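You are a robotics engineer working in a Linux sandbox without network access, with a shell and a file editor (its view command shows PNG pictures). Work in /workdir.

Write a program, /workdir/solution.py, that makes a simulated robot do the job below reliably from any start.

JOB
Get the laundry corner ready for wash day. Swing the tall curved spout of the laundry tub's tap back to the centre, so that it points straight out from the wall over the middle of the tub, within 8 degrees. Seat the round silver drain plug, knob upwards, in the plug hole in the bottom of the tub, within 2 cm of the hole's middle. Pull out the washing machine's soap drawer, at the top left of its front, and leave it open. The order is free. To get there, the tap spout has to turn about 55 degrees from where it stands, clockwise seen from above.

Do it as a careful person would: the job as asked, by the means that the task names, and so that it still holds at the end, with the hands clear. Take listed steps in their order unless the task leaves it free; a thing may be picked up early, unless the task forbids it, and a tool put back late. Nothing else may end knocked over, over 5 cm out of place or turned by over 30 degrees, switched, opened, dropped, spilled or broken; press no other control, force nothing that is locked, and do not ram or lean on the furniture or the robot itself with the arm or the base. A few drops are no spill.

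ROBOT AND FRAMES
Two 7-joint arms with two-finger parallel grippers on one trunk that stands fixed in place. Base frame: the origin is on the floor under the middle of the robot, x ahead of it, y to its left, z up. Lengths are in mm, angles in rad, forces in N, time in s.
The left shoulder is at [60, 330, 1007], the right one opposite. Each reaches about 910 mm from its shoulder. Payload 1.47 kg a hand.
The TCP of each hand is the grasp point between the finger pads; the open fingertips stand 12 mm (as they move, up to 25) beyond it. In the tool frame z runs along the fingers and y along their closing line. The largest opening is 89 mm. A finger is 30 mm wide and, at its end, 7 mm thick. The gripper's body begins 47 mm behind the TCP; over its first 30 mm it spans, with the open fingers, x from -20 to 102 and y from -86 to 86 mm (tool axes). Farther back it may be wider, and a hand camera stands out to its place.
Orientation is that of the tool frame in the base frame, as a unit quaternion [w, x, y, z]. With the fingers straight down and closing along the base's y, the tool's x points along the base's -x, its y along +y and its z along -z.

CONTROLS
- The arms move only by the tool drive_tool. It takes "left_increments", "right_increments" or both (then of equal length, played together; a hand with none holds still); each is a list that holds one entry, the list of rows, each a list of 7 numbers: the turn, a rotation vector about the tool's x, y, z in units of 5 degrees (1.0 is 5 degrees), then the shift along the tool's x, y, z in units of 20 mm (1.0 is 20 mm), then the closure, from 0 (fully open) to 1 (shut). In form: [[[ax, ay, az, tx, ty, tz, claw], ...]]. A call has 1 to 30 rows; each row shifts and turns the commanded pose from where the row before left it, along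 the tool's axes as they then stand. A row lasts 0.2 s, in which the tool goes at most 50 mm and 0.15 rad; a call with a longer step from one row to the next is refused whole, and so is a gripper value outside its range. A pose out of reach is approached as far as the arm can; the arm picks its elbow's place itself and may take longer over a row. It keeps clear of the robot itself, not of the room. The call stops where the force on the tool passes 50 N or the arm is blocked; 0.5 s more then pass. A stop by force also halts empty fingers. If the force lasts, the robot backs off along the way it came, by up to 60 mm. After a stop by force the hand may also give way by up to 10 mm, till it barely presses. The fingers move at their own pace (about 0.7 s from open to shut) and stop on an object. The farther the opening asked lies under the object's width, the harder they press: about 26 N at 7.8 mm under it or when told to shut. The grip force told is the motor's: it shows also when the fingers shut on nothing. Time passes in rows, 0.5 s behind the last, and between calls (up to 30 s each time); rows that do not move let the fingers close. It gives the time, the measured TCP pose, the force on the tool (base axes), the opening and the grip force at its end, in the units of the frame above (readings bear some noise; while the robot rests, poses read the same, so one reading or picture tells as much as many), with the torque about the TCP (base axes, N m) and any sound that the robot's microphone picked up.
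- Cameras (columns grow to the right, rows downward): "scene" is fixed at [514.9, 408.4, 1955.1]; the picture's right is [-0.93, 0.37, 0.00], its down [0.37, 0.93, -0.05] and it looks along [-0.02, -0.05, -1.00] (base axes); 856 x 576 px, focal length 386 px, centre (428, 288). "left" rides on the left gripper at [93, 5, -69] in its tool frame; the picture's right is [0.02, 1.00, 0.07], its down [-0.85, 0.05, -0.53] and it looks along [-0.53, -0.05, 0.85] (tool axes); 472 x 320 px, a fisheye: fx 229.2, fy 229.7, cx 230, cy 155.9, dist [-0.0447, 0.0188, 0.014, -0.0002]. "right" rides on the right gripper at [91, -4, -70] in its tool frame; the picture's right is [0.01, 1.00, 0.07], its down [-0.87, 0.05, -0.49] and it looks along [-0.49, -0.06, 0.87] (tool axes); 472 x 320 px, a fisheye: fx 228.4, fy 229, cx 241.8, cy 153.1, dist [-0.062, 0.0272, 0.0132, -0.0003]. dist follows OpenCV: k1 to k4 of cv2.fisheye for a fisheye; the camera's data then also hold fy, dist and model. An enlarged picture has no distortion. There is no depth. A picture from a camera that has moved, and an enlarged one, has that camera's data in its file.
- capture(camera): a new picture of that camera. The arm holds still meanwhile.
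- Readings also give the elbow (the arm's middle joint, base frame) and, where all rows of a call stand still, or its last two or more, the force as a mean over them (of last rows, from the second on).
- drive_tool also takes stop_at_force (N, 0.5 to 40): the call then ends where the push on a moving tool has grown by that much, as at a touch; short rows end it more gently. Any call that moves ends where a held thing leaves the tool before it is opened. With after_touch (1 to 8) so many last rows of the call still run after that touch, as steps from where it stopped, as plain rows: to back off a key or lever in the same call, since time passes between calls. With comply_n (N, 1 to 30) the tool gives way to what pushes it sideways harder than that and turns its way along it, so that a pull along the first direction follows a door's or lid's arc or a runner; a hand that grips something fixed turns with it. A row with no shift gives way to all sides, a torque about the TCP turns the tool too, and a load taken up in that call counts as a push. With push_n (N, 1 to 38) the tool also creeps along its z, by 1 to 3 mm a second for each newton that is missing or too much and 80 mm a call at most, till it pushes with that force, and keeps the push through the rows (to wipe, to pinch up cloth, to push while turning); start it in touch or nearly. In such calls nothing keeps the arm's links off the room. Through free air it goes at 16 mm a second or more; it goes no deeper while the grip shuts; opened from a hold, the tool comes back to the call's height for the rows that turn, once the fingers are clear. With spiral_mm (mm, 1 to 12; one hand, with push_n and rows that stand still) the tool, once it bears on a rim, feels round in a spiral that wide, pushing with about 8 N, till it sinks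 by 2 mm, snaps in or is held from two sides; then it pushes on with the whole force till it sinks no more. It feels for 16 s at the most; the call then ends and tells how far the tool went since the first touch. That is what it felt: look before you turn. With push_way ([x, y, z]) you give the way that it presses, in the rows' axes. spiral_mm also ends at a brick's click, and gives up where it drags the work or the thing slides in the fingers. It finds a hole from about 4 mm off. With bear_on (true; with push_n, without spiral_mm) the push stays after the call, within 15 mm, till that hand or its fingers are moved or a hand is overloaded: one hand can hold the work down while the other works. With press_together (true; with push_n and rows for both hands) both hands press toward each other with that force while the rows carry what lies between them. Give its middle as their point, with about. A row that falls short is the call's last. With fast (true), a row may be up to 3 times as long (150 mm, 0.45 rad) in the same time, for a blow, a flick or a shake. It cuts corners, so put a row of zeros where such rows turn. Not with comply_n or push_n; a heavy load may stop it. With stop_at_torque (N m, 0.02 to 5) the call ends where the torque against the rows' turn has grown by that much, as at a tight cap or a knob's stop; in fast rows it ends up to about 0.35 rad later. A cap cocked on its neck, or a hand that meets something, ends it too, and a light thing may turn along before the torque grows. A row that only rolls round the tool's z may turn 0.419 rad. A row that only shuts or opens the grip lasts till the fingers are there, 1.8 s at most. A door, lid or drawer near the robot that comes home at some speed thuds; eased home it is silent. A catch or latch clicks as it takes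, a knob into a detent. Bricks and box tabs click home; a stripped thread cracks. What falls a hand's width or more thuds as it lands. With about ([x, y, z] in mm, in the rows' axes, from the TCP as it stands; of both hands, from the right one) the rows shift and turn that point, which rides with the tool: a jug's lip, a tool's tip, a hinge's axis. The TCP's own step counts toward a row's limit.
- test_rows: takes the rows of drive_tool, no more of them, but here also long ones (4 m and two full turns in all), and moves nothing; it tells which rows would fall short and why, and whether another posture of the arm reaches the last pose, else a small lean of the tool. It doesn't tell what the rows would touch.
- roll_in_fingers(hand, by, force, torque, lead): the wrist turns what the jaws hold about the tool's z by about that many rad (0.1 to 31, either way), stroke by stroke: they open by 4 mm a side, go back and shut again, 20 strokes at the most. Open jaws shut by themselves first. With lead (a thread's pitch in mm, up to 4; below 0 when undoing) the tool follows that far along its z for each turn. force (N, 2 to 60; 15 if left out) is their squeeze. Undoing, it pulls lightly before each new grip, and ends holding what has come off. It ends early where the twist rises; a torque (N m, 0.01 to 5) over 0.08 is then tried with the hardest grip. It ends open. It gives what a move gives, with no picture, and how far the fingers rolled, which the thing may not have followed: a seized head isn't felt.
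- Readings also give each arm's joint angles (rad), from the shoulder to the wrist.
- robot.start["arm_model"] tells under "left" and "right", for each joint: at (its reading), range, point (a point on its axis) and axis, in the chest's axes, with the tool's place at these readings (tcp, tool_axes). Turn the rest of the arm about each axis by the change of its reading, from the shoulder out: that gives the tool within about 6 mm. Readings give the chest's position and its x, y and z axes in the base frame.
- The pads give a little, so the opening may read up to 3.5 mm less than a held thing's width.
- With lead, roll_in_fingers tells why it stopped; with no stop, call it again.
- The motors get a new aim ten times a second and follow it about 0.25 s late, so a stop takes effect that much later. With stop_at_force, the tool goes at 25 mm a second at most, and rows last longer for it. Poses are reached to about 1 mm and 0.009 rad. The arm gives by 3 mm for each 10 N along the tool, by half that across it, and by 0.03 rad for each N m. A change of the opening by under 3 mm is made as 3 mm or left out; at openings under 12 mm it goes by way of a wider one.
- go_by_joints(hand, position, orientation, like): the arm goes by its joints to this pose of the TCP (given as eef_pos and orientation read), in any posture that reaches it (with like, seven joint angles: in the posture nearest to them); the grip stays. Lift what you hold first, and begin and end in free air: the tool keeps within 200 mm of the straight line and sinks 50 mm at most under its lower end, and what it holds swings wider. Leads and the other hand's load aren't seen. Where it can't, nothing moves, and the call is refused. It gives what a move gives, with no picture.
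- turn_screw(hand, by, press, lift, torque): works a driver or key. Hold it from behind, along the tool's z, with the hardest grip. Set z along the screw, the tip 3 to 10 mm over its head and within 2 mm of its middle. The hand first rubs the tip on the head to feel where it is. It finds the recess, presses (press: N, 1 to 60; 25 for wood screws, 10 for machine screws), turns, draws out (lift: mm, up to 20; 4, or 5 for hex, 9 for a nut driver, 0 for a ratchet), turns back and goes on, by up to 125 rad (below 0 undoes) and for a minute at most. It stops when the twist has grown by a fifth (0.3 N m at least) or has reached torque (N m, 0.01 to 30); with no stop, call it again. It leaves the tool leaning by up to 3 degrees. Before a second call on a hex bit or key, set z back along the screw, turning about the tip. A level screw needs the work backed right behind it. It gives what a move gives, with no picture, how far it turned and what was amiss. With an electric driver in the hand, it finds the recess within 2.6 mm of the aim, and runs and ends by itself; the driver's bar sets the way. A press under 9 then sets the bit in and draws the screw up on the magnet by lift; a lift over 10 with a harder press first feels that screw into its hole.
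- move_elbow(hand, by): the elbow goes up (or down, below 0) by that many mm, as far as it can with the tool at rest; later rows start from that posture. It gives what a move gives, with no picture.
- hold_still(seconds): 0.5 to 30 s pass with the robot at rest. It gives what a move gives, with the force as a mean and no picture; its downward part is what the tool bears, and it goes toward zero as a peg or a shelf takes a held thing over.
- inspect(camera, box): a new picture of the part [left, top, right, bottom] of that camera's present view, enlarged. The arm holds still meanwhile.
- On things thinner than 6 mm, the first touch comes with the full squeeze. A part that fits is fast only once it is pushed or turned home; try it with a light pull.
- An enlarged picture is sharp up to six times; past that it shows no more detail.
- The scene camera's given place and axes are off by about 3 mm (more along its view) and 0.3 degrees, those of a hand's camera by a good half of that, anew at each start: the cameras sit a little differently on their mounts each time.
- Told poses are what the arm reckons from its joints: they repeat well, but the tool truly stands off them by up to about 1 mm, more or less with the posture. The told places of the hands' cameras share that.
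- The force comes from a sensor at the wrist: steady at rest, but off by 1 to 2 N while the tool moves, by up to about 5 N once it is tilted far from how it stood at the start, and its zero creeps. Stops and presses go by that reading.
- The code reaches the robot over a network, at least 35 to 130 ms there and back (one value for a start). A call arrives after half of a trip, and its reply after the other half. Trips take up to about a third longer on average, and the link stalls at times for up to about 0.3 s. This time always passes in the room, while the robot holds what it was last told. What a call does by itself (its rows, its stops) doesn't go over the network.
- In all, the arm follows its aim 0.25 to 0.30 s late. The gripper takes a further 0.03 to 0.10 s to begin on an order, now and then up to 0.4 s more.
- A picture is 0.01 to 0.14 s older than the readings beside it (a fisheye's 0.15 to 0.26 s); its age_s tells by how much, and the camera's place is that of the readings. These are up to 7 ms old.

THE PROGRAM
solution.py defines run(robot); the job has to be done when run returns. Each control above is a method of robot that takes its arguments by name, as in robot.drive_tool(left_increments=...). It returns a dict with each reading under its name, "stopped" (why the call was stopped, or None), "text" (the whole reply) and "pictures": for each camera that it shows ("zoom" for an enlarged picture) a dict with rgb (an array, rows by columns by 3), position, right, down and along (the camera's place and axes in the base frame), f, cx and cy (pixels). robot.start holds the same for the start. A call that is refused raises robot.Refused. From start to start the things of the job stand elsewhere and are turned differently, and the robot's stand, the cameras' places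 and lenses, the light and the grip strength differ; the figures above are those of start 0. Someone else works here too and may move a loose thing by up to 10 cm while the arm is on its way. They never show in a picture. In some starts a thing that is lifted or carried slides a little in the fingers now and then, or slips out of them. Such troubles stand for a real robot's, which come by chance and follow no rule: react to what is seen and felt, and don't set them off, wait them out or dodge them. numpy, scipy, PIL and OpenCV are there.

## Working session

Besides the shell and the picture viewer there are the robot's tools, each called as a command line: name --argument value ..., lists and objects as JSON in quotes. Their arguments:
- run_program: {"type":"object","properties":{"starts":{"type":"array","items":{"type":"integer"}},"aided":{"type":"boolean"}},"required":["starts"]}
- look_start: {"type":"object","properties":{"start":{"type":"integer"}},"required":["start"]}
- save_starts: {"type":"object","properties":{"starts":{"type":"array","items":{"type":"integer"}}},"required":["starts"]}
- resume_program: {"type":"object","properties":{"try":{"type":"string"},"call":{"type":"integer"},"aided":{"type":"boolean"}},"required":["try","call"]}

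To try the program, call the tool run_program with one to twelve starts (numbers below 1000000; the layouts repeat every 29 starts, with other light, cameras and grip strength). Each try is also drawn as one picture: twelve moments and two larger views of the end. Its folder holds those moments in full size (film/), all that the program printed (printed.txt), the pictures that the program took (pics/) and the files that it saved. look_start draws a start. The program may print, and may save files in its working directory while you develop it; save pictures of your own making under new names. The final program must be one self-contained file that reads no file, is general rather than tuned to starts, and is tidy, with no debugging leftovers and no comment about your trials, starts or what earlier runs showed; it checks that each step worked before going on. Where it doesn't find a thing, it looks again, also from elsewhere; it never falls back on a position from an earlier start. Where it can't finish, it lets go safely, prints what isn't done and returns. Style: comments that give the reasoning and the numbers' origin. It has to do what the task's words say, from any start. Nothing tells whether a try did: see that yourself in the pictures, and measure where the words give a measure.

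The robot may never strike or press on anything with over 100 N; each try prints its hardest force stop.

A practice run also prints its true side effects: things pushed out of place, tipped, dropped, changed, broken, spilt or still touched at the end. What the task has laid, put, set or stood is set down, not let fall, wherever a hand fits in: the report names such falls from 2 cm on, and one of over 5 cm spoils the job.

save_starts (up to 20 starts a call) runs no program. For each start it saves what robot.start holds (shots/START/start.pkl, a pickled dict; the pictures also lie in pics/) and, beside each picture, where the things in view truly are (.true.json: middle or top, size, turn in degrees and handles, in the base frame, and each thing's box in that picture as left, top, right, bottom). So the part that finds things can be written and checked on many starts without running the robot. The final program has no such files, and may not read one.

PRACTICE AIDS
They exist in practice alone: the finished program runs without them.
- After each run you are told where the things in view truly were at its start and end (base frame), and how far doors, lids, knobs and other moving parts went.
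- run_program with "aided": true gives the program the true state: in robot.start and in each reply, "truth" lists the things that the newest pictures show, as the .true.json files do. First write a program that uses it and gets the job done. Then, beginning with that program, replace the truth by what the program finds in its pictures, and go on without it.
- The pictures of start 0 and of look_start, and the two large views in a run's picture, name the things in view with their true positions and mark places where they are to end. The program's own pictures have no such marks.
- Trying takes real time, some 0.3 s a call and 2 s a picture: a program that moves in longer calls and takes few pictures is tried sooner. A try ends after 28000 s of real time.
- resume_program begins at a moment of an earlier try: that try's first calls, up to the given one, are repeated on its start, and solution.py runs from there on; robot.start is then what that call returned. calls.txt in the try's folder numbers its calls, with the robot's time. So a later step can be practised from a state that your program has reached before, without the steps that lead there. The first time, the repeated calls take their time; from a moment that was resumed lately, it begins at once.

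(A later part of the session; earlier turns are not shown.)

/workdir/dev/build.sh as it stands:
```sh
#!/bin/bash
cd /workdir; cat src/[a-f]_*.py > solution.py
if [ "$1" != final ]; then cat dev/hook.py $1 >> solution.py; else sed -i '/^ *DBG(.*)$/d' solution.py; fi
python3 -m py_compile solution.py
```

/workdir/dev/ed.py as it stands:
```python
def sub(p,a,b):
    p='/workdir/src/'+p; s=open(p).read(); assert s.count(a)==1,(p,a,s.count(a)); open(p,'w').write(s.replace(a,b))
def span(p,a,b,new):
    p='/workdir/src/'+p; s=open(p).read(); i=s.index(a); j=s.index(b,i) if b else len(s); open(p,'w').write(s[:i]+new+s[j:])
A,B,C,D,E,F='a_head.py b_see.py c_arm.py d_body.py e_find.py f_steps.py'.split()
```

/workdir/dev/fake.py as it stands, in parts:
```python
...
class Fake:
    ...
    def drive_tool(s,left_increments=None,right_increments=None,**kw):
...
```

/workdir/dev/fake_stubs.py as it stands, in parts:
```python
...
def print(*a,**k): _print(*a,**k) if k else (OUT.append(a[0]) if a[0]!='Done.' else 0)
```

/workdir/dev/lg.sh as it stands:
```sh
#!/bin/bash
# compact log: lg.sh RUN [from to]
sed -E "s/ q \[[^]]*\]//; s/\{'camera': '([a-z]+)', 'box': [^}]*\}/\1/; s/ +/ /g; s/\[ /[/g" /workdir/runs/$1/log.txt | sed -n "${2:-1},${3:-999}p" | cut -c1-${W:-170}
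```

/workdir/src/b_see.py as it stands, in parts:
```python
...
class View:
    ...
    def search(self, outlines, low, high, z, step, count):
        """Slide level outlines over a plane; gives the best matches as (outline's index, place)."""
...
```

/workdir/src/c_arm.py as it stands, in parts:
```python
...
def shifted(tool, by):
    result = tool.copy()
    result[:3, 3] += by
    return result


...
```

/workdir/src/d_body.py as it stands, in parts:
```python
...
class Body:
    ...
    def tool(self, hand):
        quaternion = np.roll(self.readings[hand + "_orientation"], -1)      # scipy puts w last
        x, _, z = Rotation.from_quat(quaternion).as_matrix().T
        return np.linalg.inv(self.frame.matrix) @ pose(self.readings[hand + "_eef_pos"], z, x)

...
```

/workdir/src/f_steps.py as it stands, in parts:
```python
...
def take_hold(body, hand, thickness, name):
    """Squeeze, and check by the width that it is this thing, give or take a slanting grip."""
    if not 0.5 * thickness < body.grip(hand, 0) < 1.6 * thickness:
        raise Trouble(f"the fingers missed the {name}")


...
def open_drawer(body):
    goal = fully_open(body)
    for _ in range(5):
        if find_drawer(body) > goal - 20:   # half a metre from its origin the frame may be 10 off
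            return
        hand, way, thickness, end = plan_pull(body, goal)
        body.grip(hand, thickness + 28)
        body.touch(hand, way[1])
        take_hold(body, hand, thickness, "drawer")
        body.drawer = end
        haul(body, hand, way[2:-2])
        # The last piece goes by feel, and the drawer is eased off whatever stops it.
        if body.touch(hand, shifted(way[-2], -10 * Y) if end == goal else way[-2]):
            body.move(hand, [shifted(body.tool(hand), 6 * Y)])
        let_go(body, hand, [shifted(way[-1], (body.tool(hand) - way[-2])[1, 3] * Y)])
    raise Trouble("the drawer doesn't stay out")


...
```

run_program --starts '[300,301,302,303,304,305,306,307,308,309,310,311]'

```text
start 300: the program ran to its end; ended at 122 s after 68 calls; force stops 0; side effects: none; picture: runs/026_start300/film.png
truly, at the start (base frame, mm): tap spout middle [543.0, 868.0, 1125.0], turned to 55.0 degrees (shut 0.0, open 60.0); plug middle [773.0, 278.0, 858.0], turned 57.0 degrees; laundry tub plug hole top [352.0, 729.0, 545.0], turned -38.0 degrees; washing machine soap drawer middle [622.0, 224.0, 765.0], slid to 37.2 (shut 0.0, open 200.0)
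truly, at the end (base frame, mm): tap spout middle [472.0, 881.0, 1125.0], turned to -0.0 degrees (shut 0.0, open 60.0); plug middle [354.0, 732.0, 559.0], turned 75.0 degrees; laundry tub plug hole top [352.0, 729.0, 545.0], turned -38.0 degrees; washing machine soap drawer middle [525.0, 101.0, 765.0], slid to 194.4 (shut 0.0, open 200.0)
truly, parts that move: tap spout turns from 0 (shut) to 60 (open) degrees: 55 at the start, -0 to 55.2 on the way, -0 at the end; washing machine soap drawer slides from 0 (shut) to 200 (open) mm: 37.2 at the start, 37 to 200 on the way, 194.4 at the end; cold tap turns from 0 (shut) to 85 (open) degrees: 0 at the start, 0 to 0 on the way, 0 at the end; hot tap turns from 0 (shut) to 85 (open) degrees: 0 at the start, 0 to 0 on the way, 0 at the end; washing machine program dial turns from 0 (shut) to 315 (open) degrees: 0 at the start, 0 to 0 on the way, 0 at the end; washing machine power button slides from 0 (shut) to 2 (open) mm: -0 at the start, -0 to -0 on the way, -0 at the end; washing machine start button slides from 0 (shut) to 2 (open) mm: -0 at the start, -0 to -0 on the way, -0 at the end; washer water valve turns from 0 (shut) to 90 (open) degrees: 0 at the start, 0 to 0 on the way, 0 at the end
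Done.

start 301: the program ran to its end; ended at 131 s after 81 calls; force stops 0; side effects: none; picture: runs/026_start301/film.png
truly, at the start (base frame, mm): tap spout middle [614.0, 836.0, 1132.0], turned to 55.0 degrees (shut 0.0, open 60.0); plug middle [650.0, 284.0, 865.0], turned 156.0 degrees; laundry tub plug hole top [419.0, 704.0, 552.0], turned -40.0 degrees; washing machine soap drawer middle [671.0, 191.0, 771.0], slid to 36.2 (shut 0.0, open 200.0); service area breaker middle [-179.0, 517.0, 1430.0], turned to 28.0 degrees (shut -28.0, open 28.0); fuse box cover middle [-221.0, 435.0, 1408.0], turned to -0.0 degrees (shut 0.0, open 100.0)
truly, at the end (base frame, mm): tap spout middle [545.0, 851.0, 1132.0], turned to 0.6 degrees (shut 0.0, open 60.0); plug middle [423.0, 708.0, 565.0], turned 166.0 degrees; laundry tub plug hole top [419.0, 704.0, 552.0], turned -40.0 degrees; washing machine soap drawer middle [569.0, 70.0, 771.0], slid to 194.7 (shut 0.0, open 200.0); service area breaker middle [-179.0, 517.0, 1430.0], turned to 28.0 degrees (shut -28.0, open 28.0)
truly, parts that move: tap spout turns from 0 (shut) to 60 (open) degrees: 55 at the start, 0.6 to 56 on the way, 0.6 at the end; washing machine soap drawer slides from 0 (shut) to 200 (open) mm: 36.2 at the start, 34.9 to 199.8 on the way, 194.7 at the end; service area breaker turns from -28 (shut) to 28 (open) degrees: 28 at the start, 28 to 28 on the way, 28 at the end; fuse box cover turns from 0 (shut) to 100 (open) degrees: -0 at the start, -0 to -0 on the way, -0 at the end; cold tap turns from 0 (shut) to 85 (open) degrees: 0 at the start, 0 to 0 on the way, 0 at the end; hot tap turns from 0 (shut) to 85 (open) degrees: 0 at the start, 0 to 0 on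 the way, 0 at the end; washing machine program dial turns from 0 (shut) to 315 (open) degrees: 0 at the start, 0 to 0 on the way, 0 at the end; washing machine power button slides from 0 (shut) to 2 (open) mm: -0 at the start, -0 to -0 on the way, -0 at the end
Done.

start 302: the program ran to its end; ended at 204 s after 107 calls; force stops 0; side effects: none; picture: runs/026_start302/film.png
truly, at the start (base frame, mm): tap spout middle [994.0, 343.0, 1137.0], turned to 55.0 degrees (shut 0.0, open 60.0); plug middle [690.0, -474.0, 870.0], turned -91.0 degrees; laundry tub plug hole top [762.0, 383.0, 557.0], turned -84.0 degrees; washing machine soap drawer middle [625.0, -159.0, 776.0], slid to 0.0 (shut 0.0, open 200.0)
truly, at the end (base frame, mm): tap spout middle [955.0, 404.0, 1137.0], turned to -0.6 degrees (shut 0.0, open 60.0); plug middle [764.0, 383.0, 570.0], turned -88.0 degrees; laundry tub plug hole top [762.0, 383.0, 557.0], turned -84.0 degrees; washing machine soap drawer middle [431.0, -179.0, 776.0], slid to 194.7 (shut 0.0, open 200.0)
truly, parts that move: tap spout turns from 0 (shut) to 60 (open) degrees: 55 at the start, -0.6 to 55 on the way, -0.6 at the end; washing machine soap drawer slides from 0 (shut) to 200 (open) mm: 0 at the start, 0 to 200 on the way, 194.7 at the end; hot tap turns from 0 (shut) to 85 (open) degrees: 0 at the start, 0 to 0 on the way, 0 at the end; cold tap turns from 0 (shut) to 85 (open) degrees: 0 at the start, 0 to 0 on the way, 0 at the end; washing machine program dial turns from 0 (shut) to 315 (open) degrees: 0 at the start, 0 to 0 on the way, 0 at the end; washer water valve turns from 0 (shut) to 90 (open) degrees: 0 at the start, 0 to 0 on the way, 0 at the end; washing machine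 door turns from 0 (shut) to 130 (open) degrees: 0 at the start, 0 to 0 on the way, 0 at the end; washing machine power button slides from 0 (shut) to 2 (open) mm: -0 at the start, -0 to -0 on the way, -0 at the end
Done.

start 303: the program ran to its end; ended at 146 s after 76 calls; force stops 0; side effects: none; picture: runs/026_start303/film.png
truly, at the start (base frame, mm): tap spout middle [621.0, 799.0, 1124.0], turned to 55.0 degrees (shut 0.0, open 60.0); plug middle [720.0, 191.0, 858.0], turned 17.0 degrees; laundry tub plug hole top [415.0, 683.0, 544.0], turned -45.0 degrees; washing machine soap drawer middle [627.0, 152.0, 764.0], slid to 36.0 (shut 0.0, open 200.0)
truly, at the end (base frame, mm): tap spout middle [553.0, 819.0, 1124.0], turned to 1.2 degrees (shut 0.0, open 60.0); plug middle [419.0, 681.0, 558.0], turned 40.0 degrees; laundry tub plug hole top [415.0, 683.0, 544.0], turned -45.0 degrees; washing machine soap drawer middle [516.0, 39.0, 764.0], slid to 194.5 (shut 0.0, open 200.0)
truly, parts that move: tap spout turns from 0 (shut) to 60 (open) degrees: 55 at the start, 1.2 to 55.2 on the way, 1.2 at the end; washing machine soap drawer slides from 0 (shut) to 200 (open) mm: 36 at the start, 34.9 to 200 on the way, 194.5 at the end; hot tap turns from 0 (shut) to 85 (open) degrees: 0 at the start, 0 to 0 on the way, 0 at the end; cold tap turns from 0 (shut) to 85 (open) degrees: 0 at the start, 0 to 0 on the way, 0 at the end; washing machine program dial turns from 0 (shut) to 315 (open) degrees: 0 at the start, 0 to 0 on the way, 0 at the end; washing machine door turns from 0 (shut) to 130 (open) degrees: 0 at the start, 0 to 0 on the way, 0 at the end; washing machine power button slides from 0 (shut) to 2 (open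) mm: -0 at the start, -0 to -0 on the way, -0 at the end
Done.

start 304: the program ran to its end; ended at 122 s after 68 calls; force stops 0; side effects: none; picture: runs/026_start304/film.png
truly, at the start (base frame, mm): tap spout middle [585.0, 837.0, 1139.0], turned to 55.0 degrees (shut 0.0, open 60.0); plug middle [798.0, 216.0, 873.0], turned -127.0 degrees; laundry tub plug hole top [387.0, 708.0, 559.0], turned -41.0 degrees; washing machine soap drawer middle [635.0, 196.0, 779.0], slid to 30.2 (shut 0.0, open 200.0)
truly, at the end (base frame, mm): tap spout middle [516.0, 854.0, 1139.0], turned to 0.6 degrees (shut 0.0, open 60.0); plug middle [390.0, 709.0, 573.0], turned -146.0 degrees; laundry tub plug hole top [387.0, 708.0, 559.0], turned -41.0 degrees; washing machine soap drawer middle [527.0, 72.0, 779.0], slid to 194.9 (shut 0.0, open 200.0)
truly, parts that move: tap spout turns from 0 (shut) to 60 (open) degrees: 55 at the start, 0.6 to 55 on the way, 0.6 at the end; washing machine soap drawer slides from 0 (shut) to 200 (open) mm: 30.2 at the start, 27.7 to 199.8 on the way, 194.9 at the end; cold tap turns from 0 (shut) to 85 (open) degrees: 0 at the start, 0 to 0 on the way, 0 at the end; hot tap turns from 0 (shut) to 85 (open) degrees: 0 at the start, 0 to 0 on the way, 0 at the end; washing machine program dial turns from 0 (shut) to 315 (open) degrees: 0 at the start, 0 to 0 on the way, 0 at the end; washing machine power button slides from 0 (shut) to 2 (open) mm: -0 at the start, -0 to -0 on the way, -0 at the end; washing machine start button slides from 0 (shut) to 2 (open) mm: -0 at the start, -0 to -0 on the way, -0 at the end; washer water valve turns from 0 (shut) to 90 (open) degrees: 0 at the start, 0 to 0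 on the way, 0 at the end
Done.

start 305: the program ran to its end; ended at 150 s after 79 calls; force stops 0; side effects: none; picture: runs/026_start305/film.png
truly, at the start (base frame, mm): tap spout middle [723.0, 748.0, 1140.0], turned to 55.0 degrees (shut 0.0, open 60.0); plug middle [752.0, 65.0, 873.0], turned -155.0 degrees; laundry tub plug hole top [506.0, 654.0, 560.0], turned -51.0 degrees; washing machine soap drawer middle [687.0, 126.0, 779.0], slid to 0.0 (shut 0.0, open 200.0); fuse box cover middle [-173.0, 510.0, 1417.0], turned to -0.0 degrees (shut 0.0, open 100.0)
truly, at the end (base frame, mm): tap spout middle [658.0, 776.0, 1140.0], turned to 0.3 degrees (shut 0.0, open 60.0); plug middle [509.0, 656.0, 573.0], turned -140.0 degrees; laundry tub plug hole top [506.0, 654.0, 560.0], turned -51.0 degrees; washing machine soap drawer middle [546.0, 12.0, 779.0], slid to 181.7 (shut 0.0, open 200.0); fuse box cover middle [-173.0, 510.0, 1417.0], turned to -0.0 degrees (shut 0.0, open 100.0)
truly, parts that move: tap spout turns from 0 (shut) to 60 (open) degrees: 55 at the start, 0.3 to 55 on the way, 0.3 at the end; washing machine soap drawer slides from 0 (shut) to 200 (open) mm: 0 at the start, 0 to 188.5 on the way, 181.7 at the end; fuse box cover turns from 0 (shut) to 100 (open) degrees: -0 at the start, -0 to -0 on the way, -0 at the end; cold tap turns from 0 (shut) to 85 (open) degrees: 0 at the start, 0 to 0 on the way, 0 at the end; hot tap turns from 0 (shut) to 85 (open) degrees: 0 at the start, 0 to 0 on the way, 0 at the end; washing machine program dial turns from 0 (shut) to 315 (open) degrees: 0 at the start, 0 to 0 on the way, 0 at the end; washing machine power button slides from 0 (shut) to 2 (open)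 mm: -0 at the start, -0 to -0 on the way, -0 at the end; washing machine door turns from 0 (shut) to 130 (open) degrees: 0 at the start, 0 to 0 on the way, 0 at the end
Done.

start 306: the program ran to its end; ended at 241 s after 125 calls; force stops 0; side effects: none; picture: runs/026_start306/film.png
truly, at the start (base frame, mm): tap spout middle [977.0, 135.0, 1130.0], turned to 55.0 degrees (shut 0.0, open 60.0); plug middle [657.0, -311.0, 864.0], turned 97.0 degrees; laundry tub plug hole top [752.0, 206.0, 550.0], turned -92.0 degrees; washing machine soap drawer middle [515.0, -311.0, 770.0], slid to 28.9 (shut 0.0, open 200.0)
truly, at the end (base frame, mm): tap spout middle [946.0, 199.0, 1130.0], turned to 0.3 degrees (shut 0.0, open 60.0); plug middle [752.0, 205.0, 564.0], turned 91.0 degrees; laundry tub plug hole top [752.0, 206.0, 550.0], turned -92.0 degrees; washing machine soap drawer middle [349.0, -306.0, 770.0], slid to 194.6 (shut 0.0, open 200.0)
truly, parts that move: tap spout turns from 0 (shut) to 60 (open) degrees: 55 at the start, 0.3 to 55 on the way, 0.3 at the end; washing machine soap drawer slides from 0 (shut) to 200 (open) mm: 28.9 at the start, 28.6 to 200 on the way, 194.6 at the end; hot tap turns from 0 (shut) to 85 (open) degrees: 0 at the start, 0 to 0 on the way, 0 at the end; cold tap turns from 0 (shut) to 85 (open) degrees: 0 at the start, 0 to 0 on the way, 0 at the end; washing machine program dial turns from 0 (shut) to 315 (open) degrees: 0 at the start, 0 to 0 on the way, 0 at the end; washing machine power button slides from 0 (shut) to 2 (open) mm: -0 at the start, -0 to -0 on the way, -0 at the end; washing machine door turns from 0 (shut) to 130 (open) degrees: 0 at the start, 0 to 0 on the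 way, 0 at the end
Setback: the plug slipped out of the fingers.
Done.

start 307: the program ran to its end; ended at 150 s after 79 calls; force stops 0; side effects: none; picture: runs/026_start307/film.png
truly, at the start (base frame, mm): tap spout middle [675.0, 792.0, 1139.0], turned to 55.0 degrees (shut 0.0, open 60.0); plug middle [847.0, 65.0, 872.0], turned 31.0 degrees; laundry tub plug hole top [456.0, 701.0, 559.0], turned -52.0 degrees; washing machine soap drawer middle [599.0, 146.0, 778.0], slid to 39.2 (shut 0.0, open 200.0)
truly, at the end (base frame, mm): tap spout middle [608.0, 822.0, 1139.0], turned to -0.8 degrees (shut 0.0, open 60.0); plug middle [457.0, 704.0, 572.0], turned 66.0 degrees; laundry tub plug hole top [456.0, 701.0, 559.0], turned -52.0 degrees; washing machine soap drawer middle [476.0, 50.0, 778.0], slid to 194.7 (shut 0.0, open 200.0)
truly, parts that move: tap spout turns from 0 (shut) to 60 (open) degrees: 55 at the start, -0.8 to 55 on the way, -0.8 at the end; washing machine soap drawer slides from 0 (shut) to 200 (open) mm: 39.2 at the start, 38.9 to 200 on the way, 194.7 at the end; cold tap turns from 0 (shut) to 85 (open) degrees: 0 at the start, 0 to 0 on the way, 0 at the end; hot tap turns from 0 (shut) to 85 (open) degrees: 0 at the start, 0 to 0 on the way, 0 at the end; washing machine program dial turns from 0 (shut) to 315 (open) degrees: 0 at the start, 0 to 0 on the way, 0 at the end; washing machine power button slides from 0 (shut) to 2 (open) mm: -0 at the start, -0 to -0 on the way, -0 at the end; washing machine start button slides from 0 (shut) to 2 (open) mm: -0 at the start, -0 to -0 on the way, -0 at the end; washer water valve turns from 0 (shut) to 90 (open) degrees: 0 at the start, 0 to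 0 on the way, 0 at the end
Done.

start 308: the program ran to its end; ended at 193 s after 100 calls; force stops 0; side effects: none; picture: runs/026_start308/film.png
truly, at the start (base frame, mm): tap spout middle [975.0, 227.0, 1125.0], turned to 55.0 degrees (shut 0.0, open 60.0); plug middle [624.0, -418.0, 859.0], turned -41.0 degrees; laundry tub plug hole top [745.0, 279.0, 545.0], turned -87.0 degrees; washing machine soap drawer middle [580.0, -255.0, 765.0], slid to 0.0 (shut 0.0, open 200.0)
truly, at the end (base frame, mm): tap spout middle [939.0, 287.0, 1125.0], turned to 1.4 degrees (shut 0.0, open 60.0); plug middle [744.0, 279.0, 559.0], turned -96.0 degrees; laundry tub plug hole top [745.0, 279.0, 545.0], turned -87.0 degrees; washing machine soap drawer middle [386.0, -265.0, 765.0], slid to 194.3 (shut 0.0, open 200.0)
truly, parts that move: tap spout turns from 0 (shut) to 60 (open) degrees: 55 at the start, 1.4 to 55 on the way, 1.4 at the end; washing machine soap drawer slides from 0 (shut) to 200 (open) mm: 0 at the start, 0 to 200 on the way, 194.3 at the end; hot tap turns from 0 (shut) to 85 (open) degrees: 0 at the start, 0 to 0 on the way, 0 at the end; cold tap turns from 0 (shut) to 85 (open) degrees: 0 at the start, 0 to 0 on the way, 0 at the end; washing machine program dial turns from 0 (shut) to 315 (open) degrees: 0 at the start, 0 to 0 on the way, 0 at the end; washing machine door turns from 0 (shut) to 130 (open) degrees: 0 at the start, 0 to 0 on the way, 0 at the end
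Done.

start 309: the program ran to its end; ended at 284 s after 200 calls; force stops 0; side effects: tub drain plug was dropped, not set down; picture: runs/026_start309/film.png
truly, at the start (base frame, mm): tap spout middle [693.0, 731.0, 1131.0], turned to 55.0 degrees (shut 0.0, open 60.0); plug middle [582.0, 141.0, 865.0], turned -157.0 degrees; laundry tub plug hole top [477.0, 635.0, 551.0], turned -50.0 degrees; washing machine soap drawer middle [639.0, 89.0, 771.0], slid to 31.1 (shut 0.0, open 200.0)
truly, at the end (base frame, mm): tap spout middle [628.0, 758.0, 1131.0], turned to 1.5 degrees (shut 0.0, open 60.0); plug middle [591.0, 468.0, 15.0], turned 133.0 degrees; laundry tub plug hole top [477.0, 635.0, 551.0], turned -50.0 degrees; washing machine soap drawer middle [515.0, -14.0, 771.0], slid to 192.3 (shut 0.0, open 200.0)
truly, parts that move: tap spout turns from 0 (shut) to 60 (open) degrees: 55 at the start, 1.5 to 55.7 on the way, 1.5 at the end; washing machine soap drawer slides from 0 (shut) to 200 (open) mm: 31.1 at the start, 31.1 to 199.3 on the way, 192.3 at the end; hot tap turns from 0 (shut) to 85 (open) degrees: 0 at the start, 0 to 0 on the way, 0 at the end; cold tap turns from 0 (shut) to 85 (open) degrees: 0 at the start, 0 to 0 on the way, 0 at the end; washing machine program dial turns from 0 (shut) to 315 (open) degrees: 0 at the start, 0 to 0 on the way, 0 at the end; washing machine door turns from 0 (shut) to 130 (open) degrees: 0 at the start, 0 to 0 on the way, 0 at the end; washing machine power button slides from 0 (shut) to 2 (open) mm: -0 at the start, -0 to -0 on the way, -0 at the end
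Setback: the plug slipped out of the fingers.
Setback: no upright plug is to be seen on the machine or in the tub.
Setback: no upright plug is to be seen on the machine or in the tub.
Setback: no upright plug is to be seen on the machine or in the tub.
Setback: no upright plug is to be seen on the machine or in the tub.
Setback: no upright plug is to be seen on the machine or in the tub.
Setback: no upright plug is to be seen on the machine or in the tub.
Setback: no upright plug is to be seen on the machine or in the tub.
Setback: no upright plug is to be seen on the machine or in the tub.
Setback: no upright plug is to be seen on the machine or in the tub.
Not done: seating the plug (no upright plug is to be seen on the machine or in the tub).

start 310: the program ran to its end; ended at 132 s after 73 calls; force stops 0; side effects: none; picture: runs/026_start310/film.png
truly, at the start (base frame, mm): tap spout middle [573.0, 850.0, 1130.0], turned to 55.0 degrees (shut 0.0, open 60.0); plug middle [602.0, 226.0, 863.0], turned -138.0 degrees; laundry tub plug hole top [378.0, 717.0, 550.0], turned -40.0 degrees; washing machine soap drawer middle [633.0, 204.0, 769.0], slid to 36.9 (shut 0.0, open 200.0)
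truly, at the end (base frame, mm): tap spout middle [503.0, 866.0, 1130.0], turned to -0.1 degrees (shut 0.0, open 60.0); plug middle [380.0, 720.0, 563.0], turned -153.0 degrees; laundry tub plug hole top [378.0, 717.0, 550.0], turned -40.0 degrees; washing machine soap drawer middle [531.0, 83.0, 769.0], slid to 194.6 (shut 0.0, open 200.0)
truly, parts that move: tap spout turns from 0 (shut) to 60 (open) degrees: 55 at the start, -0.1 to 55 on the way, -0.1 at the end; washing machine soap drawer slides from 0 (shut) to 200 (open) mm: 36.9 at the start, 36.3 to 200 on the way, 194.6 at the end; cold tap turns from 0 (shut) to 85 (open) degrees: 0 at the start, 0 to 0 on the way, 0 at the end; hot tap turns from 0 (shut) to 85 (open) degrees: 0 at the start, 0 to 0 on the way, 0 at the end; washing machine program dial turns from 0 (shut) to 315 (open) degrees: 0 at the start, 0 to 0 on the way, 0 at the end; washing machine power button slides from 0 (shut) to 2 (open) mm: -0 at the start, -0 to -0 on the way, -0 at the end; washing machine door turns from 0 (shut) to 130 (open) degrees: 0 at the start, 0 to 0 on the way, 0 at the end
Done.

start 311: the program ran to its end; ended at 161 s after 81 calls; force stops 0; side effects: none; picture: runs/026_start311/film.png
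truly, at the start (base frame, mm): tap spout middle [722.0, 739.0, 1138.0], turned to 55.0 degrees (shut 0.0, open 60.0); plug middle [759.0, 183.0, 871.0], turned 158.0 degrees; laundry tub plug hole top [509.0, 636.0, 558.0], turned -48.0 degrees; washing machine soap drawer middle [715.0, 117.0, 777.0], slid to 0.0 (shut 0.0, open 200.0)
truly, at the end (base frame, mm): tap spout middle [654.0, 765.0, 1138.0], turned to -0.2 degrees (shut 0.0, open 60.0); plug middle [512.0, 637.0, 571.0], turned 124.0 degrees; laundry tub plug hole top [509.0, 636.0, 558.0], turned -48.0 degrees; washing machine soap drawer middle [569.0, -13.0, 777.0], slid to 194.9 (shut 0.0, open 200.0); fuse box cover middle [-162.0, 460.0, 1414.0], turned to -0.0 degrees (shut 0.0, open 100.0)
truly, parts that move: tap spout turns from 0 (shut) to 60 (open) degrees: 55 at the start, -0.2 to 55.2 on the way, -0.2 at the end; washing machine soap drawer slides from 0 (shut) to 200 (open) mm: 0 at the start, 0 to 200 on the way, 194.9 at the end; fuse box cover turns from 0 (shut) to 100 (open) degrees: -0 at the start, -0 to -0 on the way, -0 at the end; hot tap turns from 0 (shut) to 85 (open) degrees: 0 at the start, 0 to 0 on the way, 0 at the end; cold tap turns from 0 (shut) to 85 (open) degrees: 0 at the start, 0 to 0 on the way, 0 at the end; washing machine program dial turns from 0 (shut) to 315 (open) degrees: 0 at the start, 0 to 0 on the way, 0 at the end; washing machine door turns from 0 (shut) to 130 (open) degrees: 0 at the start, 0 to 0 on the way, 0 at the end; washing machine power button slides from 0 (shut) to 2 (open) mm: -0 at the start, -0 to -0 on the way, -0 at the end
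Done.
```

```bash
cd /workdir && cat > dev/slides.py <<'E'
import glob,re,sys
rows=[]
for f in sorted(glob.glob('/workdir/runs/%s/log.txt'%sys.argv[1])):
    L=open(f).read().split('\n'); felt=None; car=None; n=f.split('/')[-2]
    for i,l in enumerate(L):
        if l.startswith('carry'): car=re.sub(r' +',' ',l)
        if l.startswith('felt'):
            felt=float(re.findall(r'-?\d+\.?\d*',l)[2]); k=i
            F=re.search(r' F (\[[^]]*\])',L[i+2]).group(1)
            z=[float(re.search(r' p \[([^]]*)\]',x).group(1).split()[2]) for x in L[i+2:i+4]]
        if l.startswith('set ') and felt is not None or 'left the tool' in l:
            s=float(re.findall(r'-?\d+\.?\d*',l)[2])-felt if l.startswith('set ') else 99
            ws=[float(re.search(r' w (\S+)',x).group(1)) for x in L[k+2:i+1] if ' w ' in x]
            rows.append((round(s,1),n,car[6:60],ws[:3],re.sub(' +',' ',F),round(z[1]-z[0],1))); felt=None
for r in sorted(rows): print(*r)
E
python3 dev/slides.py '026*'; python3 dev/sm.py '026*' | cut -c1-40
```

```text
1.2 026_start311 left [0. 0. 0.] [ 54. 22. -31. 45.] 18.85 [20.5, 20.5, 20.5] [-1.1 -0.6 1.4] 43.7
1.4 026_start307 right [ 466. -213. 300.] [79. 60. 19. 45.] -23.35 [20.0, 20.0, 20.0] [0.1 0.6 1. ] 44.7
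1.4 026_start308 right [ 466. -213. 300.] [ 79. 0. -17. 45.] 47.97 [20.0, 20.0, 20.0] [0. 0.1 1.6] 44.6
1.7 026_start301 left [0. 0. 0.] [96. 0. 10. 45.] 47.22 [20.4, 20.4, 20.4] [0.2 0.8 1.6] 44.7
1.7 026_start304 left [0. 0. 0.] [ 73. 22. -23. 115.] -16.63 [20.8, 20.8, 20.8] [-0.7 0. 1. ] 113.6
1.7 026_start308 left [0. 0. 0.] [ 40. 7. -38. 45.] 32.38 [20.8, 20.8, 20.8] [0.8 0.1 0.6] 44.3
1.7 026_start310 left [0. 0. 0.] [130. 0. -19. 45.] 49.24 [20.5, 20.5, 20.5] [ 0.1 -0.3 1.8] 44.4
1.8 026_start302 left [0. 0. 0.] [22. 14. 7. 45.] 9.97 [20.4, 20.4, 19.9] [0.3 0.2 2.1] 43.1
1.9 026_start306 left [0. 0. 0.] [21. 22. 0. 45.] 4.66 [20.8, 20.8, 20.8] [ 0.3 -0.8 2.2] 43.2
2.1 026_start305 left [0. 0. 0.] [30. 14. 17. 45.] 28.04 [20.3, 20.3, 20.3] [0.4 0.5 1.7] 44.0
2.2 026_start300 left [0. 0. 0.] [ 94. 22. 17. 115.] -20.61 [20.0, 20.0, 20.0] [-0.3 -0.3 1.6] 113.8
2.4 026_start307 left [0. 0. 0.] [138. 0. 17. 45.] 47.11 [19.6, 19.6, 19.6] [0.7 0.4 2.4] 44.5
3.1 026_start303 left [0. 0. 0.] [38. 7. 11. 45.] -5.17 [20.3, 20.3, 20.0] [ 0.3 -0.3 0. ] 44.7
5.8 026_start302 right [ 466. -213. 300.] [112. 0. -5. 45.] 47.56 [20.4, 20.4, 20.4] [ 0.1 -0.1 1.1] 44.5
99 026_start306 right [ 466. -213. 300.] [213. 0. 8. 45.] 26.33 [20.3, 20.3, 0.0] [0. 0.4 1.2] 45.2
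99 026_start309 left [0. 0. 0.] [-70. 0. 16. 45.] 46.56 [20.1, 20.1, 0.0] [-0.4 -0.1 0.2] 45.0
026_start300 (6.0, '#33') Cleft [ 94 22 
026_start301 (4.3, '#65') Cleft [96 0 10
026_start302 (5.3, '#82') Cright [ 466 -
026_start303 (6.8, '#46') Cleft [-67 0 1
026_start304 (6.4, '#51') Cleft [ 73 22 
026_start305 (17.2, '#52') Cleft [30 14 
026_start306 (6.5, '#90') Cright [ 466 -
026_start307 (7.3, '#50') Cright [ 466 -
026_start308 (11.8, '#56') Cright [ 466 
026_start309 (14.2, '#112') Cleft [-70 0
026_start310 (4.5, '#58') Cleft [130 0 -
026_start311 (5.5, '#50') Cleft [17 7 6 
```

```bash
cd /workdir && W=330 dev/lg.sh 026_start309 1 42 | grep -v "go_by"; echo; W=330 dev/lg.sh 026_start306 1 70 | grep -v go_by | sed -n 5,45p; echo;  W=230 dev/lg.sh 026_start305 1 200 | grep -A14 "drawer style"
```

```text
corner [480.7 639.1 554.2 -50.4] 0.64
 #10 inspect scene []
best 55.00 0.82 0.47
 #12 inspect left []
drain [477.9 634.3 554.7] 0.98
 #14 inspect scene []
 plug? [451.6 -234.5 293.1] 0.84 0.78 0
carry left [0. 0. 0.] [-70. 0. 16. 45.] 46.56
 #17 inspect left []
 plug? [448.3 -236.6 300. ] 0.81 0.56 0
 #18 drive l t 28.10 p [581.4 138.7 912.6] F [-0.1 0.1 -0.1] w 62.10 
 #19 inspect left []
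 plug? [446.7 -234.6 297.7] 0.76 0.54 0
 #20 drive l t 29.70 p [580.7 139.4 912.5] F [-0.1 -0.1 0.1] w 44.90 
 #21 drive l t 33.50 p [581.2 139.4 881.5] F [0.3 0.2 0.8] w 44.90 !! stopped in row 16 (left hand): the force on the tool changed by as much as was asked; the commanded pose now lies on the row's line, as far along as the tool got
felt [0.1 0.4 -5.2]
 #22 drive l t 34.40 p [581. 139.5 882.8] F [0.1 0. 0.1] w 44.90 
 #23 drive l t 36.00 p [580.8 139.5 883.1] F [-0.4 -0.1 0.2] w 20.10 
 #24 drive l t 37.40 p [581.3 139.3 928.1] F [-0.2 -0.1 -0.5] w 20.10 
 #25 drive l t 38.80 p [547.2 301.6 928.2] F [-0.1 0. -0.1] w 0.00 !! heard: thud stopped in row 4 (left hand): the held thing left the tool; the commanded pose is now the measured one
 #26 drive l t 39.60 p [547.5 301.6 928.5] F [-0.2 -0.2 0.1] w 0.00 
 #27 drive l t 41.20 p [547.5 301.5 928.5] F [-0.1 0.1 0. ] w 44.00 
 #28 drive l t 43.80 p [547.3 301.2 978.2] F [0.1 -0.1 0.1] w 44.00 
 #29 drive l t 45.40 p [547.3 301.2 978.3] F [0. 0.2 -0.3] w 88.70 
 #31 inspect scene []
 plug? [553.7 210.2 293.7] 0.59 0.04 0
 #32 inspect scene []
 plug? [6.7 -12.1 0.3] 0.68 0.53 0.92

drain [751.7 204.3 548.2] 0.95
 #10 inspect scene []
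 plug? [524.3 -75.9 293.5] 0.78 0.87 0
carry right [466. -213. 300.] [33. 0. 8. 45.] 25.75
 #12 inspect right []
 plug? [518.6 -81.9 298. ] 0.49 0.68 0
 #13 drive r t 23.00 p [655.9 -312.5 906.8] F [-0.2 0.4 0.7] w 62.10 
 #14 inspect right []
 plug? [518. -81.7 298.9] 0.43 0.42 0
 #15 drive r t 24.80 p [655.7 -312.9 906.1] F [-0.1 0.4 0.7] w 48.80 
 #16 drive r t 26.10 p [658.8 -313.7 958.8] F [-0.2 0.2 0. ] w 48.80 
 #17 drive r t 28.20 p [659. -313.3 959.3] F [-0.6 0.2 0.4] w 88.80 
 #19 inspect scene []
 plug? [516.9 -79.4 307.3] 0.80 0.86 0
carry right [466. -213. 300.] [213. 0. 8. 45.] 26.33
 #21 inspect right []
 plug? [519.8 -77.6 296.4] 0.77 0.64 0
 #22 drive r t 39.90 p [658. -312. 906.5] F [-0.1 0.2 0.4] w 62.10 
 #23 inspect right []
 plug? [520.4 -77.3 297.3] 0.58 0.51 0
 #24 drive r t 41.30 p [658.3 -312. 906.7] F [-0.3 0.3 0.5] w 44.80 
 #25 drive r t 44.60 p [658.6 -312.1 881. ] F [-0.4 -0.1 1.6] w 44.80 !! stopped in row 13 (right hand): the force on the tool changed by as much as was asked; the commanded pose now lies on the row's line, as far along as the tool got
felt [0. 0.2 0.8]
 #26 drive r t 45.50 p [658.4 -312.2 882.5] F [0.2 0.1 0.3] w 44.80 
 #27 drive r t 47.20 p [658.2 -312.3 882.7] F [0. 0.4 1.2] w 20.30 
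 #28 drive r t 48.60 p [658.1 -312.2 927.9] F [-0.2 0.6 0.3] w 20.30 
 #29 drive r t 50.20 p [525.5 -255.8 910.3] F [0. 0.3 0.2] w 0.00 !! stopped in row 4 (right hand): the held thing left the tool; the commanded pose is now the measured one
 #30 drive r t 51.30 p [525.6 -255.6 910.5] F [0.1 0.2 0.4] w 0.00 
 #31 drive r t 53.00 p [525.6 -255.7 910.5] F [0. 0.2 0.5] w 44.00 
 #32 drive r t 55.60 p [525.7 -255.7 960.1] F [-0.1 0.2 0.5] w 44.00 
 #33 drive r t 57.30 p [525.6 -255.8 960.2] F [-0.3 0.3 0.7] w 88.80 
 #35 inspect scene []
 plug? [481.1 -184.1 293.7] 0.82 0.82 0
carry left [0. 0. 0.] [21. 22. 0. 45.] 4.66
 #37 inspect left []
 plug? [475.5 -187.6 300. ] 0.82 0.66 0
 #38 drive l t 67.40 p [551.3 -266. 910.3] F [0. 0.1 0.3] w 62.10 
 #39 inspect left []
 plug? [476.1 -187.2 300. ] 0.69 0.54 0
 plug? [474.3 -187.7 298.8] 0.79 0.64 0
 #40 drive l t 68.90 p [550.7 -265.3 910.6] F [-0.2 -0.1 0.3] w 44.80 

drawer style right ledge 200 (15, 0, -1) 42.77
 #48 go_by r t 99.70 p [576.2 3.1 768.6] F [-0.5 -1.2 -2.1] w 88.70 dq 0.02
 #49 drive r t 101.30 p [576.2 3.2 767.8] F [-0.6 -0.8 -2.1] w 51.90 
 #50 drive r t 105.90 p [605.3 43.9 768.4] F [-0.3 -1.5 -1.8] w 51.90 
 #51 drive r t 107.50 p [604.9 43.3 764.1] F [-0.1 0.4 -10.1] w 24.10 
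 #52 drive r t 112.20 p [479.9 -57.8 764.5] F [-2.5 3.5 -16.7] w 24.10 
 #53 drive r t 115.40 p [458.3 -75.2 764.6] F [-3.8 1. -5.9] w 24.10 !! stopped in row 14 (right hand): the force on the tool changed by as much as was asked; the commanded pose now lies on the row's line, as far along as the tool
 #54 drive r t 116.30 p [463.8 -71. 764.3] F [-0.1 -0.2 1.6] w 24.10 
 #55 drive r t 117.80 p [461.7 -71.3 761.3] F [-0.4 -1.1 -1.8] w 49.60 
 #56 drive r t 119.60 p [439.6 -103. 764.8] F [-0.6 -1.3 -2.4] w 49.60 
 #57 drive r t 121.20 p [439.6 -103. 764.7] F [-0.6 -1.3 -2.2] w 88.40 
 #58 go_by r t 123.20 p [485.7 -193.4 735. ] F [-0.1 -0.8 -1. ] w 88.40 dq 0.05
 #59 go_by r t 124.80 p [538.5 -298. 900.3] F [-0.5 -0.4 0.6] w 88.40 dq 0.06
 #60 go_by r t 126.30 p [494.6 -148.9 923.4] F [-0.9 -0.7 0.3] w 88.40 dq 0.23
LIKE right [-0.37, 0.026, 0.658, 2.351, 2.084, -0.194, -0.934] [0.103, 0.009, 0.582, 2.309, 2.13, -0.368, -0.327] [-0.117, 0.012, 0.81, 2.316, 2.096, -0.374, -0.291]
```

```bash
cd /workdir && W=150 dev/lg.sh 026_start301 1 60 | grep -A5 "^felt"; cat > solution.py <<'E'
def run(robot):
    s=robot.start
    print(s['left_eef_pos'],s['left_width'])
    for fast,a in ((False,2.25),(True,4.5)):
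        for ax in (3,4):
            def row(v):
                r=[0]*6+[1]; r[ax]=v; return r
            r=robot.drive_tool(left_increments=[[row(a),row(0),row(-a),row(0)]*4],fast=fast)
            print(fast,ax,r['left_width'],r['stopped'],r['left_eef_pos'])
    r=robot.drive_tool(left_increments=[[[0,0,0,0,0,0.125,1]]*24],stop_at_force=4)
    print('touch',r['left_eef_pos'],r['left_width'],r['stopped'])
E
```

```text
felt [-0.3 0.3 1.1]
 #16 drive l t 24.60 p [649. 280.8 883.3] F [-0.2 0.1 0. ] w 44.70 
 #17 drive l t 26.20 p [649. 280.9 883.8] F [0.2 0.8 1.6] w 20.40 
 #18 drive l t 27.60 p [648.9 280.7 928.5] F [-0.1 0.2 -0.7] w 20.40 
 #19 drive l t 31.80 p [421.3 704.8 610.8] F [0. -0.1 -0.3] w 20.40 
 #20 drive l t 32.60 p [421.8 705. 606.8] F [0.2 0. -0.4] w 20.40 
```

resume_program --try "026_start301" --call 18

```text
start 301: the program ran to its end; ended at 49 s after 5 calls; force stops 0; side effects: tub drain plug is still touched; picture: runs/027_start301/film.png
truly, at the start (base frame, mm): tap spout middle [614.0, 836.0, 1132.0], turned to 55.0 degrees (shut 0.0, open 60.0); plug middle [650.0, 284.0, 865.0], turned 156.0 degrees; laundry tub plug hole top [419.0, 704.0, 552.0], turned -40.0 degrees; washing machine soap drawer middle [671.0, 191.0, 771.0], slid to 36.2 (shut 0.0, open 200.0); service area breaker middle [-179.0, 517.0, 1430.0], turned to 28.0 degrees (shut -28.0, open 28.0); fuse box cover middle [-221.0, 435.0, 1408.0], turned to -0.0 degrees (shut 0.0, open 100.0)
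truly, at the end (base frame, mm): tap spout middle [614.0, 836.0, 1132.0], turned to 55.0 degrees (shut 0.0, open 60.0); laundry tub plug hole top [419.0, 704.0, 552.0], turned -40.0 degrees; washing machine soap drawer middle [671.0, 191.0, 771.0], slid to 36.2 (shut 0.0, open 200.0); scrubbing brush middle [863.0, 304.0, 894.0], turned 22.0 degrees; washing machine program dial middle [773.0, 32.0, 778.0], turned to 0.0 degrees (shut 0.0, open 315.0); detergent cup middle [890.0, 557.0, 887.0], turned -27.0 degrees
truly, parts that move: tap spout turns from 0 (shut) to 60 (open) degrees: 55 at the start, 55 to 55 on the way, 55 at the end; washing machine soap drawer slides from 0 (shut) to 200 (open) mm: 36.2 at the start, 36.2 to 36.2 on the way, 36.2 at the end; service area breaker turns from -28 (shut) to 28 (open) degrees: 28 at the start, 28 to 28 on the way, 28 at the end; fuse box cover turns from 0 (shut) to 100 (open) degrees: -0 at the start, -0 to -0 on the way, -0 at the end; cold tap turns from 0 (shut) to 85 (open) degrees: 0 at the start, 0 to 0 on the way, 0 at the end; hot tap turns from 0 (shut) to 85 (open) degrees: 0 at the start, 0 to 0 on the way, 0 at the end; washing machine program dial turns from 0 (shut) to 315 (open) degrees: 0 at the start, 0 to 0 on the way, 0 at the end
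[648.8, 280.7, 928.7] 20.4
False 3 20.4 None [648.4, 280.6, 929.0]
False 4 20.4 None [649.0, 281.0, 928.8]
True 3 20.4 None [648.7, 281.5, 928.8]
True 4 20.4 None [648.8, 281.0, 928.9]
touch [649.1, 281.0, 883.9] 20.4 stopped in row 21 (left hand): the force on the tool changed by as much as was asked; the commanded pose now lies on the row's line, as far along as the tool got
```

```bash
cd /workdir && dev/build.sh final; W=230 dev/lg.sh 026_start303 1 60 | grep -v go_by | sed -n 5,42p; ls runs/026_start306/pics | grep png | head -9 | tr '\n' ' '
```

```text
drain [416.2 681.2 542.6] 0.99
 #10 inspect scene []
 plug? [555.9 -136. 308.2] 0.80 0.70 0
carry left [0. 0. 0.] [-67. 0. 16. 45.] 42.43
 #13 inspect left []
 plug? [559.7 -132.9 300. ] 0.87 0.69 0
 #14 drive l t 27.40 p [721.2 193. 900.6] F [0.2 0. -0.1] w 62.10 
 #15 inspect left []
 #16 drive l t 29.10 p [721.2 193.1 900.6] F [0.4 0. -0.1] w 48.70 
 #17 drive l t 30.40 p [717.4 196.2 954.2] F [0.2 0.1 0. ] w 48.70 
 #18 drive l t 32.10 p [717.4 196.3 954. ] F [0. -0.1 0. ] w 88.70 
 #21 inspect scene []
 plug? [530.6 -77.3 307.2] 0.86 0.85 0
 plug? [529.9 -76.3 302.2] 0.86 0.85 0
carry left [0. 0. 0.] [38. 7. 11. 45.] -5.17
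 #24 inspect left []
 plug? [530.7 -76.3 299.5] 0.83 0.60 0
 #25 drive l t 45.10 p [741.6 254. 902.3] F [0.1 -0.2 -0.1] w 62.10 
 #26 inspect left []
 plug? [530.9 -76. 299.5] 0.75 0.66 0
 #27 drive l t 46.30 p [741.6 254. 902.4] F [0.3 -0.1 0. ] w 44.70 
 #28 drive l t 49.60 p [741.8 253.9 877.3] F [0.2 0. 0.7] w 44.70 !! stopped in row 13 (left hand): the force on the tool changed by as much as was asked; the commanded pose now lies on the row's line, as far along as the tool got
felt [0.3 0.2 1. ]
 #29 drive l t 50.40 p [741.4 253.8 879.1] F [0.5 -0.6 0.1] w 44.70 
 #30 drive l t 52.00 p [741.3 253.7 879.2] F [0.3 -0.3 0. ] w 20.30 
 #31 drive l t 53.50 p [741.8 253.6 923.9] F [0.1 -0.2 -0.6] w 20.30 
 #32 drive l t 57.70 p [417.9 680.9 606.5] F [0.7 -0.5 -0.5] w 20.00 
 #33 drive l t 58.50 p [417. 680.6 601.2] F [0. 0. -0.7] w 20.00 
 #34 drive l t 61.40 p [417.4 681.3 580.4] F [0.5 0.2 -0.2] w 20.00 !! stopped in row 11 (left hand): the force on the tool changed by as much as was asked; the commanded pose now lies on the row's line, as far along as the tool g
set [0.4 0.4 4.1]
 #35 drive l t 63.00 p [416.5 681.1 580.2] F [0.3 0.1 -0.2] w 49.60 
 #36 drive l t 64.40 p [407. 679.9 654.4] F [0.2 0. 0.1] w 49.60 
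 #37 drive l t 66.10 p [407.3 680.3 654.5] F [0.5 -0.2 -0.1] w 88.40 
 #38 inspect left []
 plug? [-1.3 0.6 -1.1] 0.69 0.73 0.10
 plug? [-0.8 0.3 -0.3] 0.68 0.83 0.10
 #40 inspect scene []
best 55.00 0.74 0.60
000_left.png 000_right.png 000_scene.png 006_zoom.png 010_zoom.png 012_zoom.png 015_zoom.png 017_zoom.png 023_zoom.png 
```

```bash
cd /workdir && python3 - <<'E'
exec(open('dev/ed.py').read())
sub(F,'''        take_hold(body, hand, thickness, "drawer")
''','''        take_hold(body, hand, thickness, "drawer")
        # The grip has drawn the hand to the handle's true place; pulling from there doesn't bind.
        way = [shifted(step, (body.tool(hand) - way[1])[:3, 3]) for step in way]
''')
E
dev/build.sh
```

```text
(no output)
```

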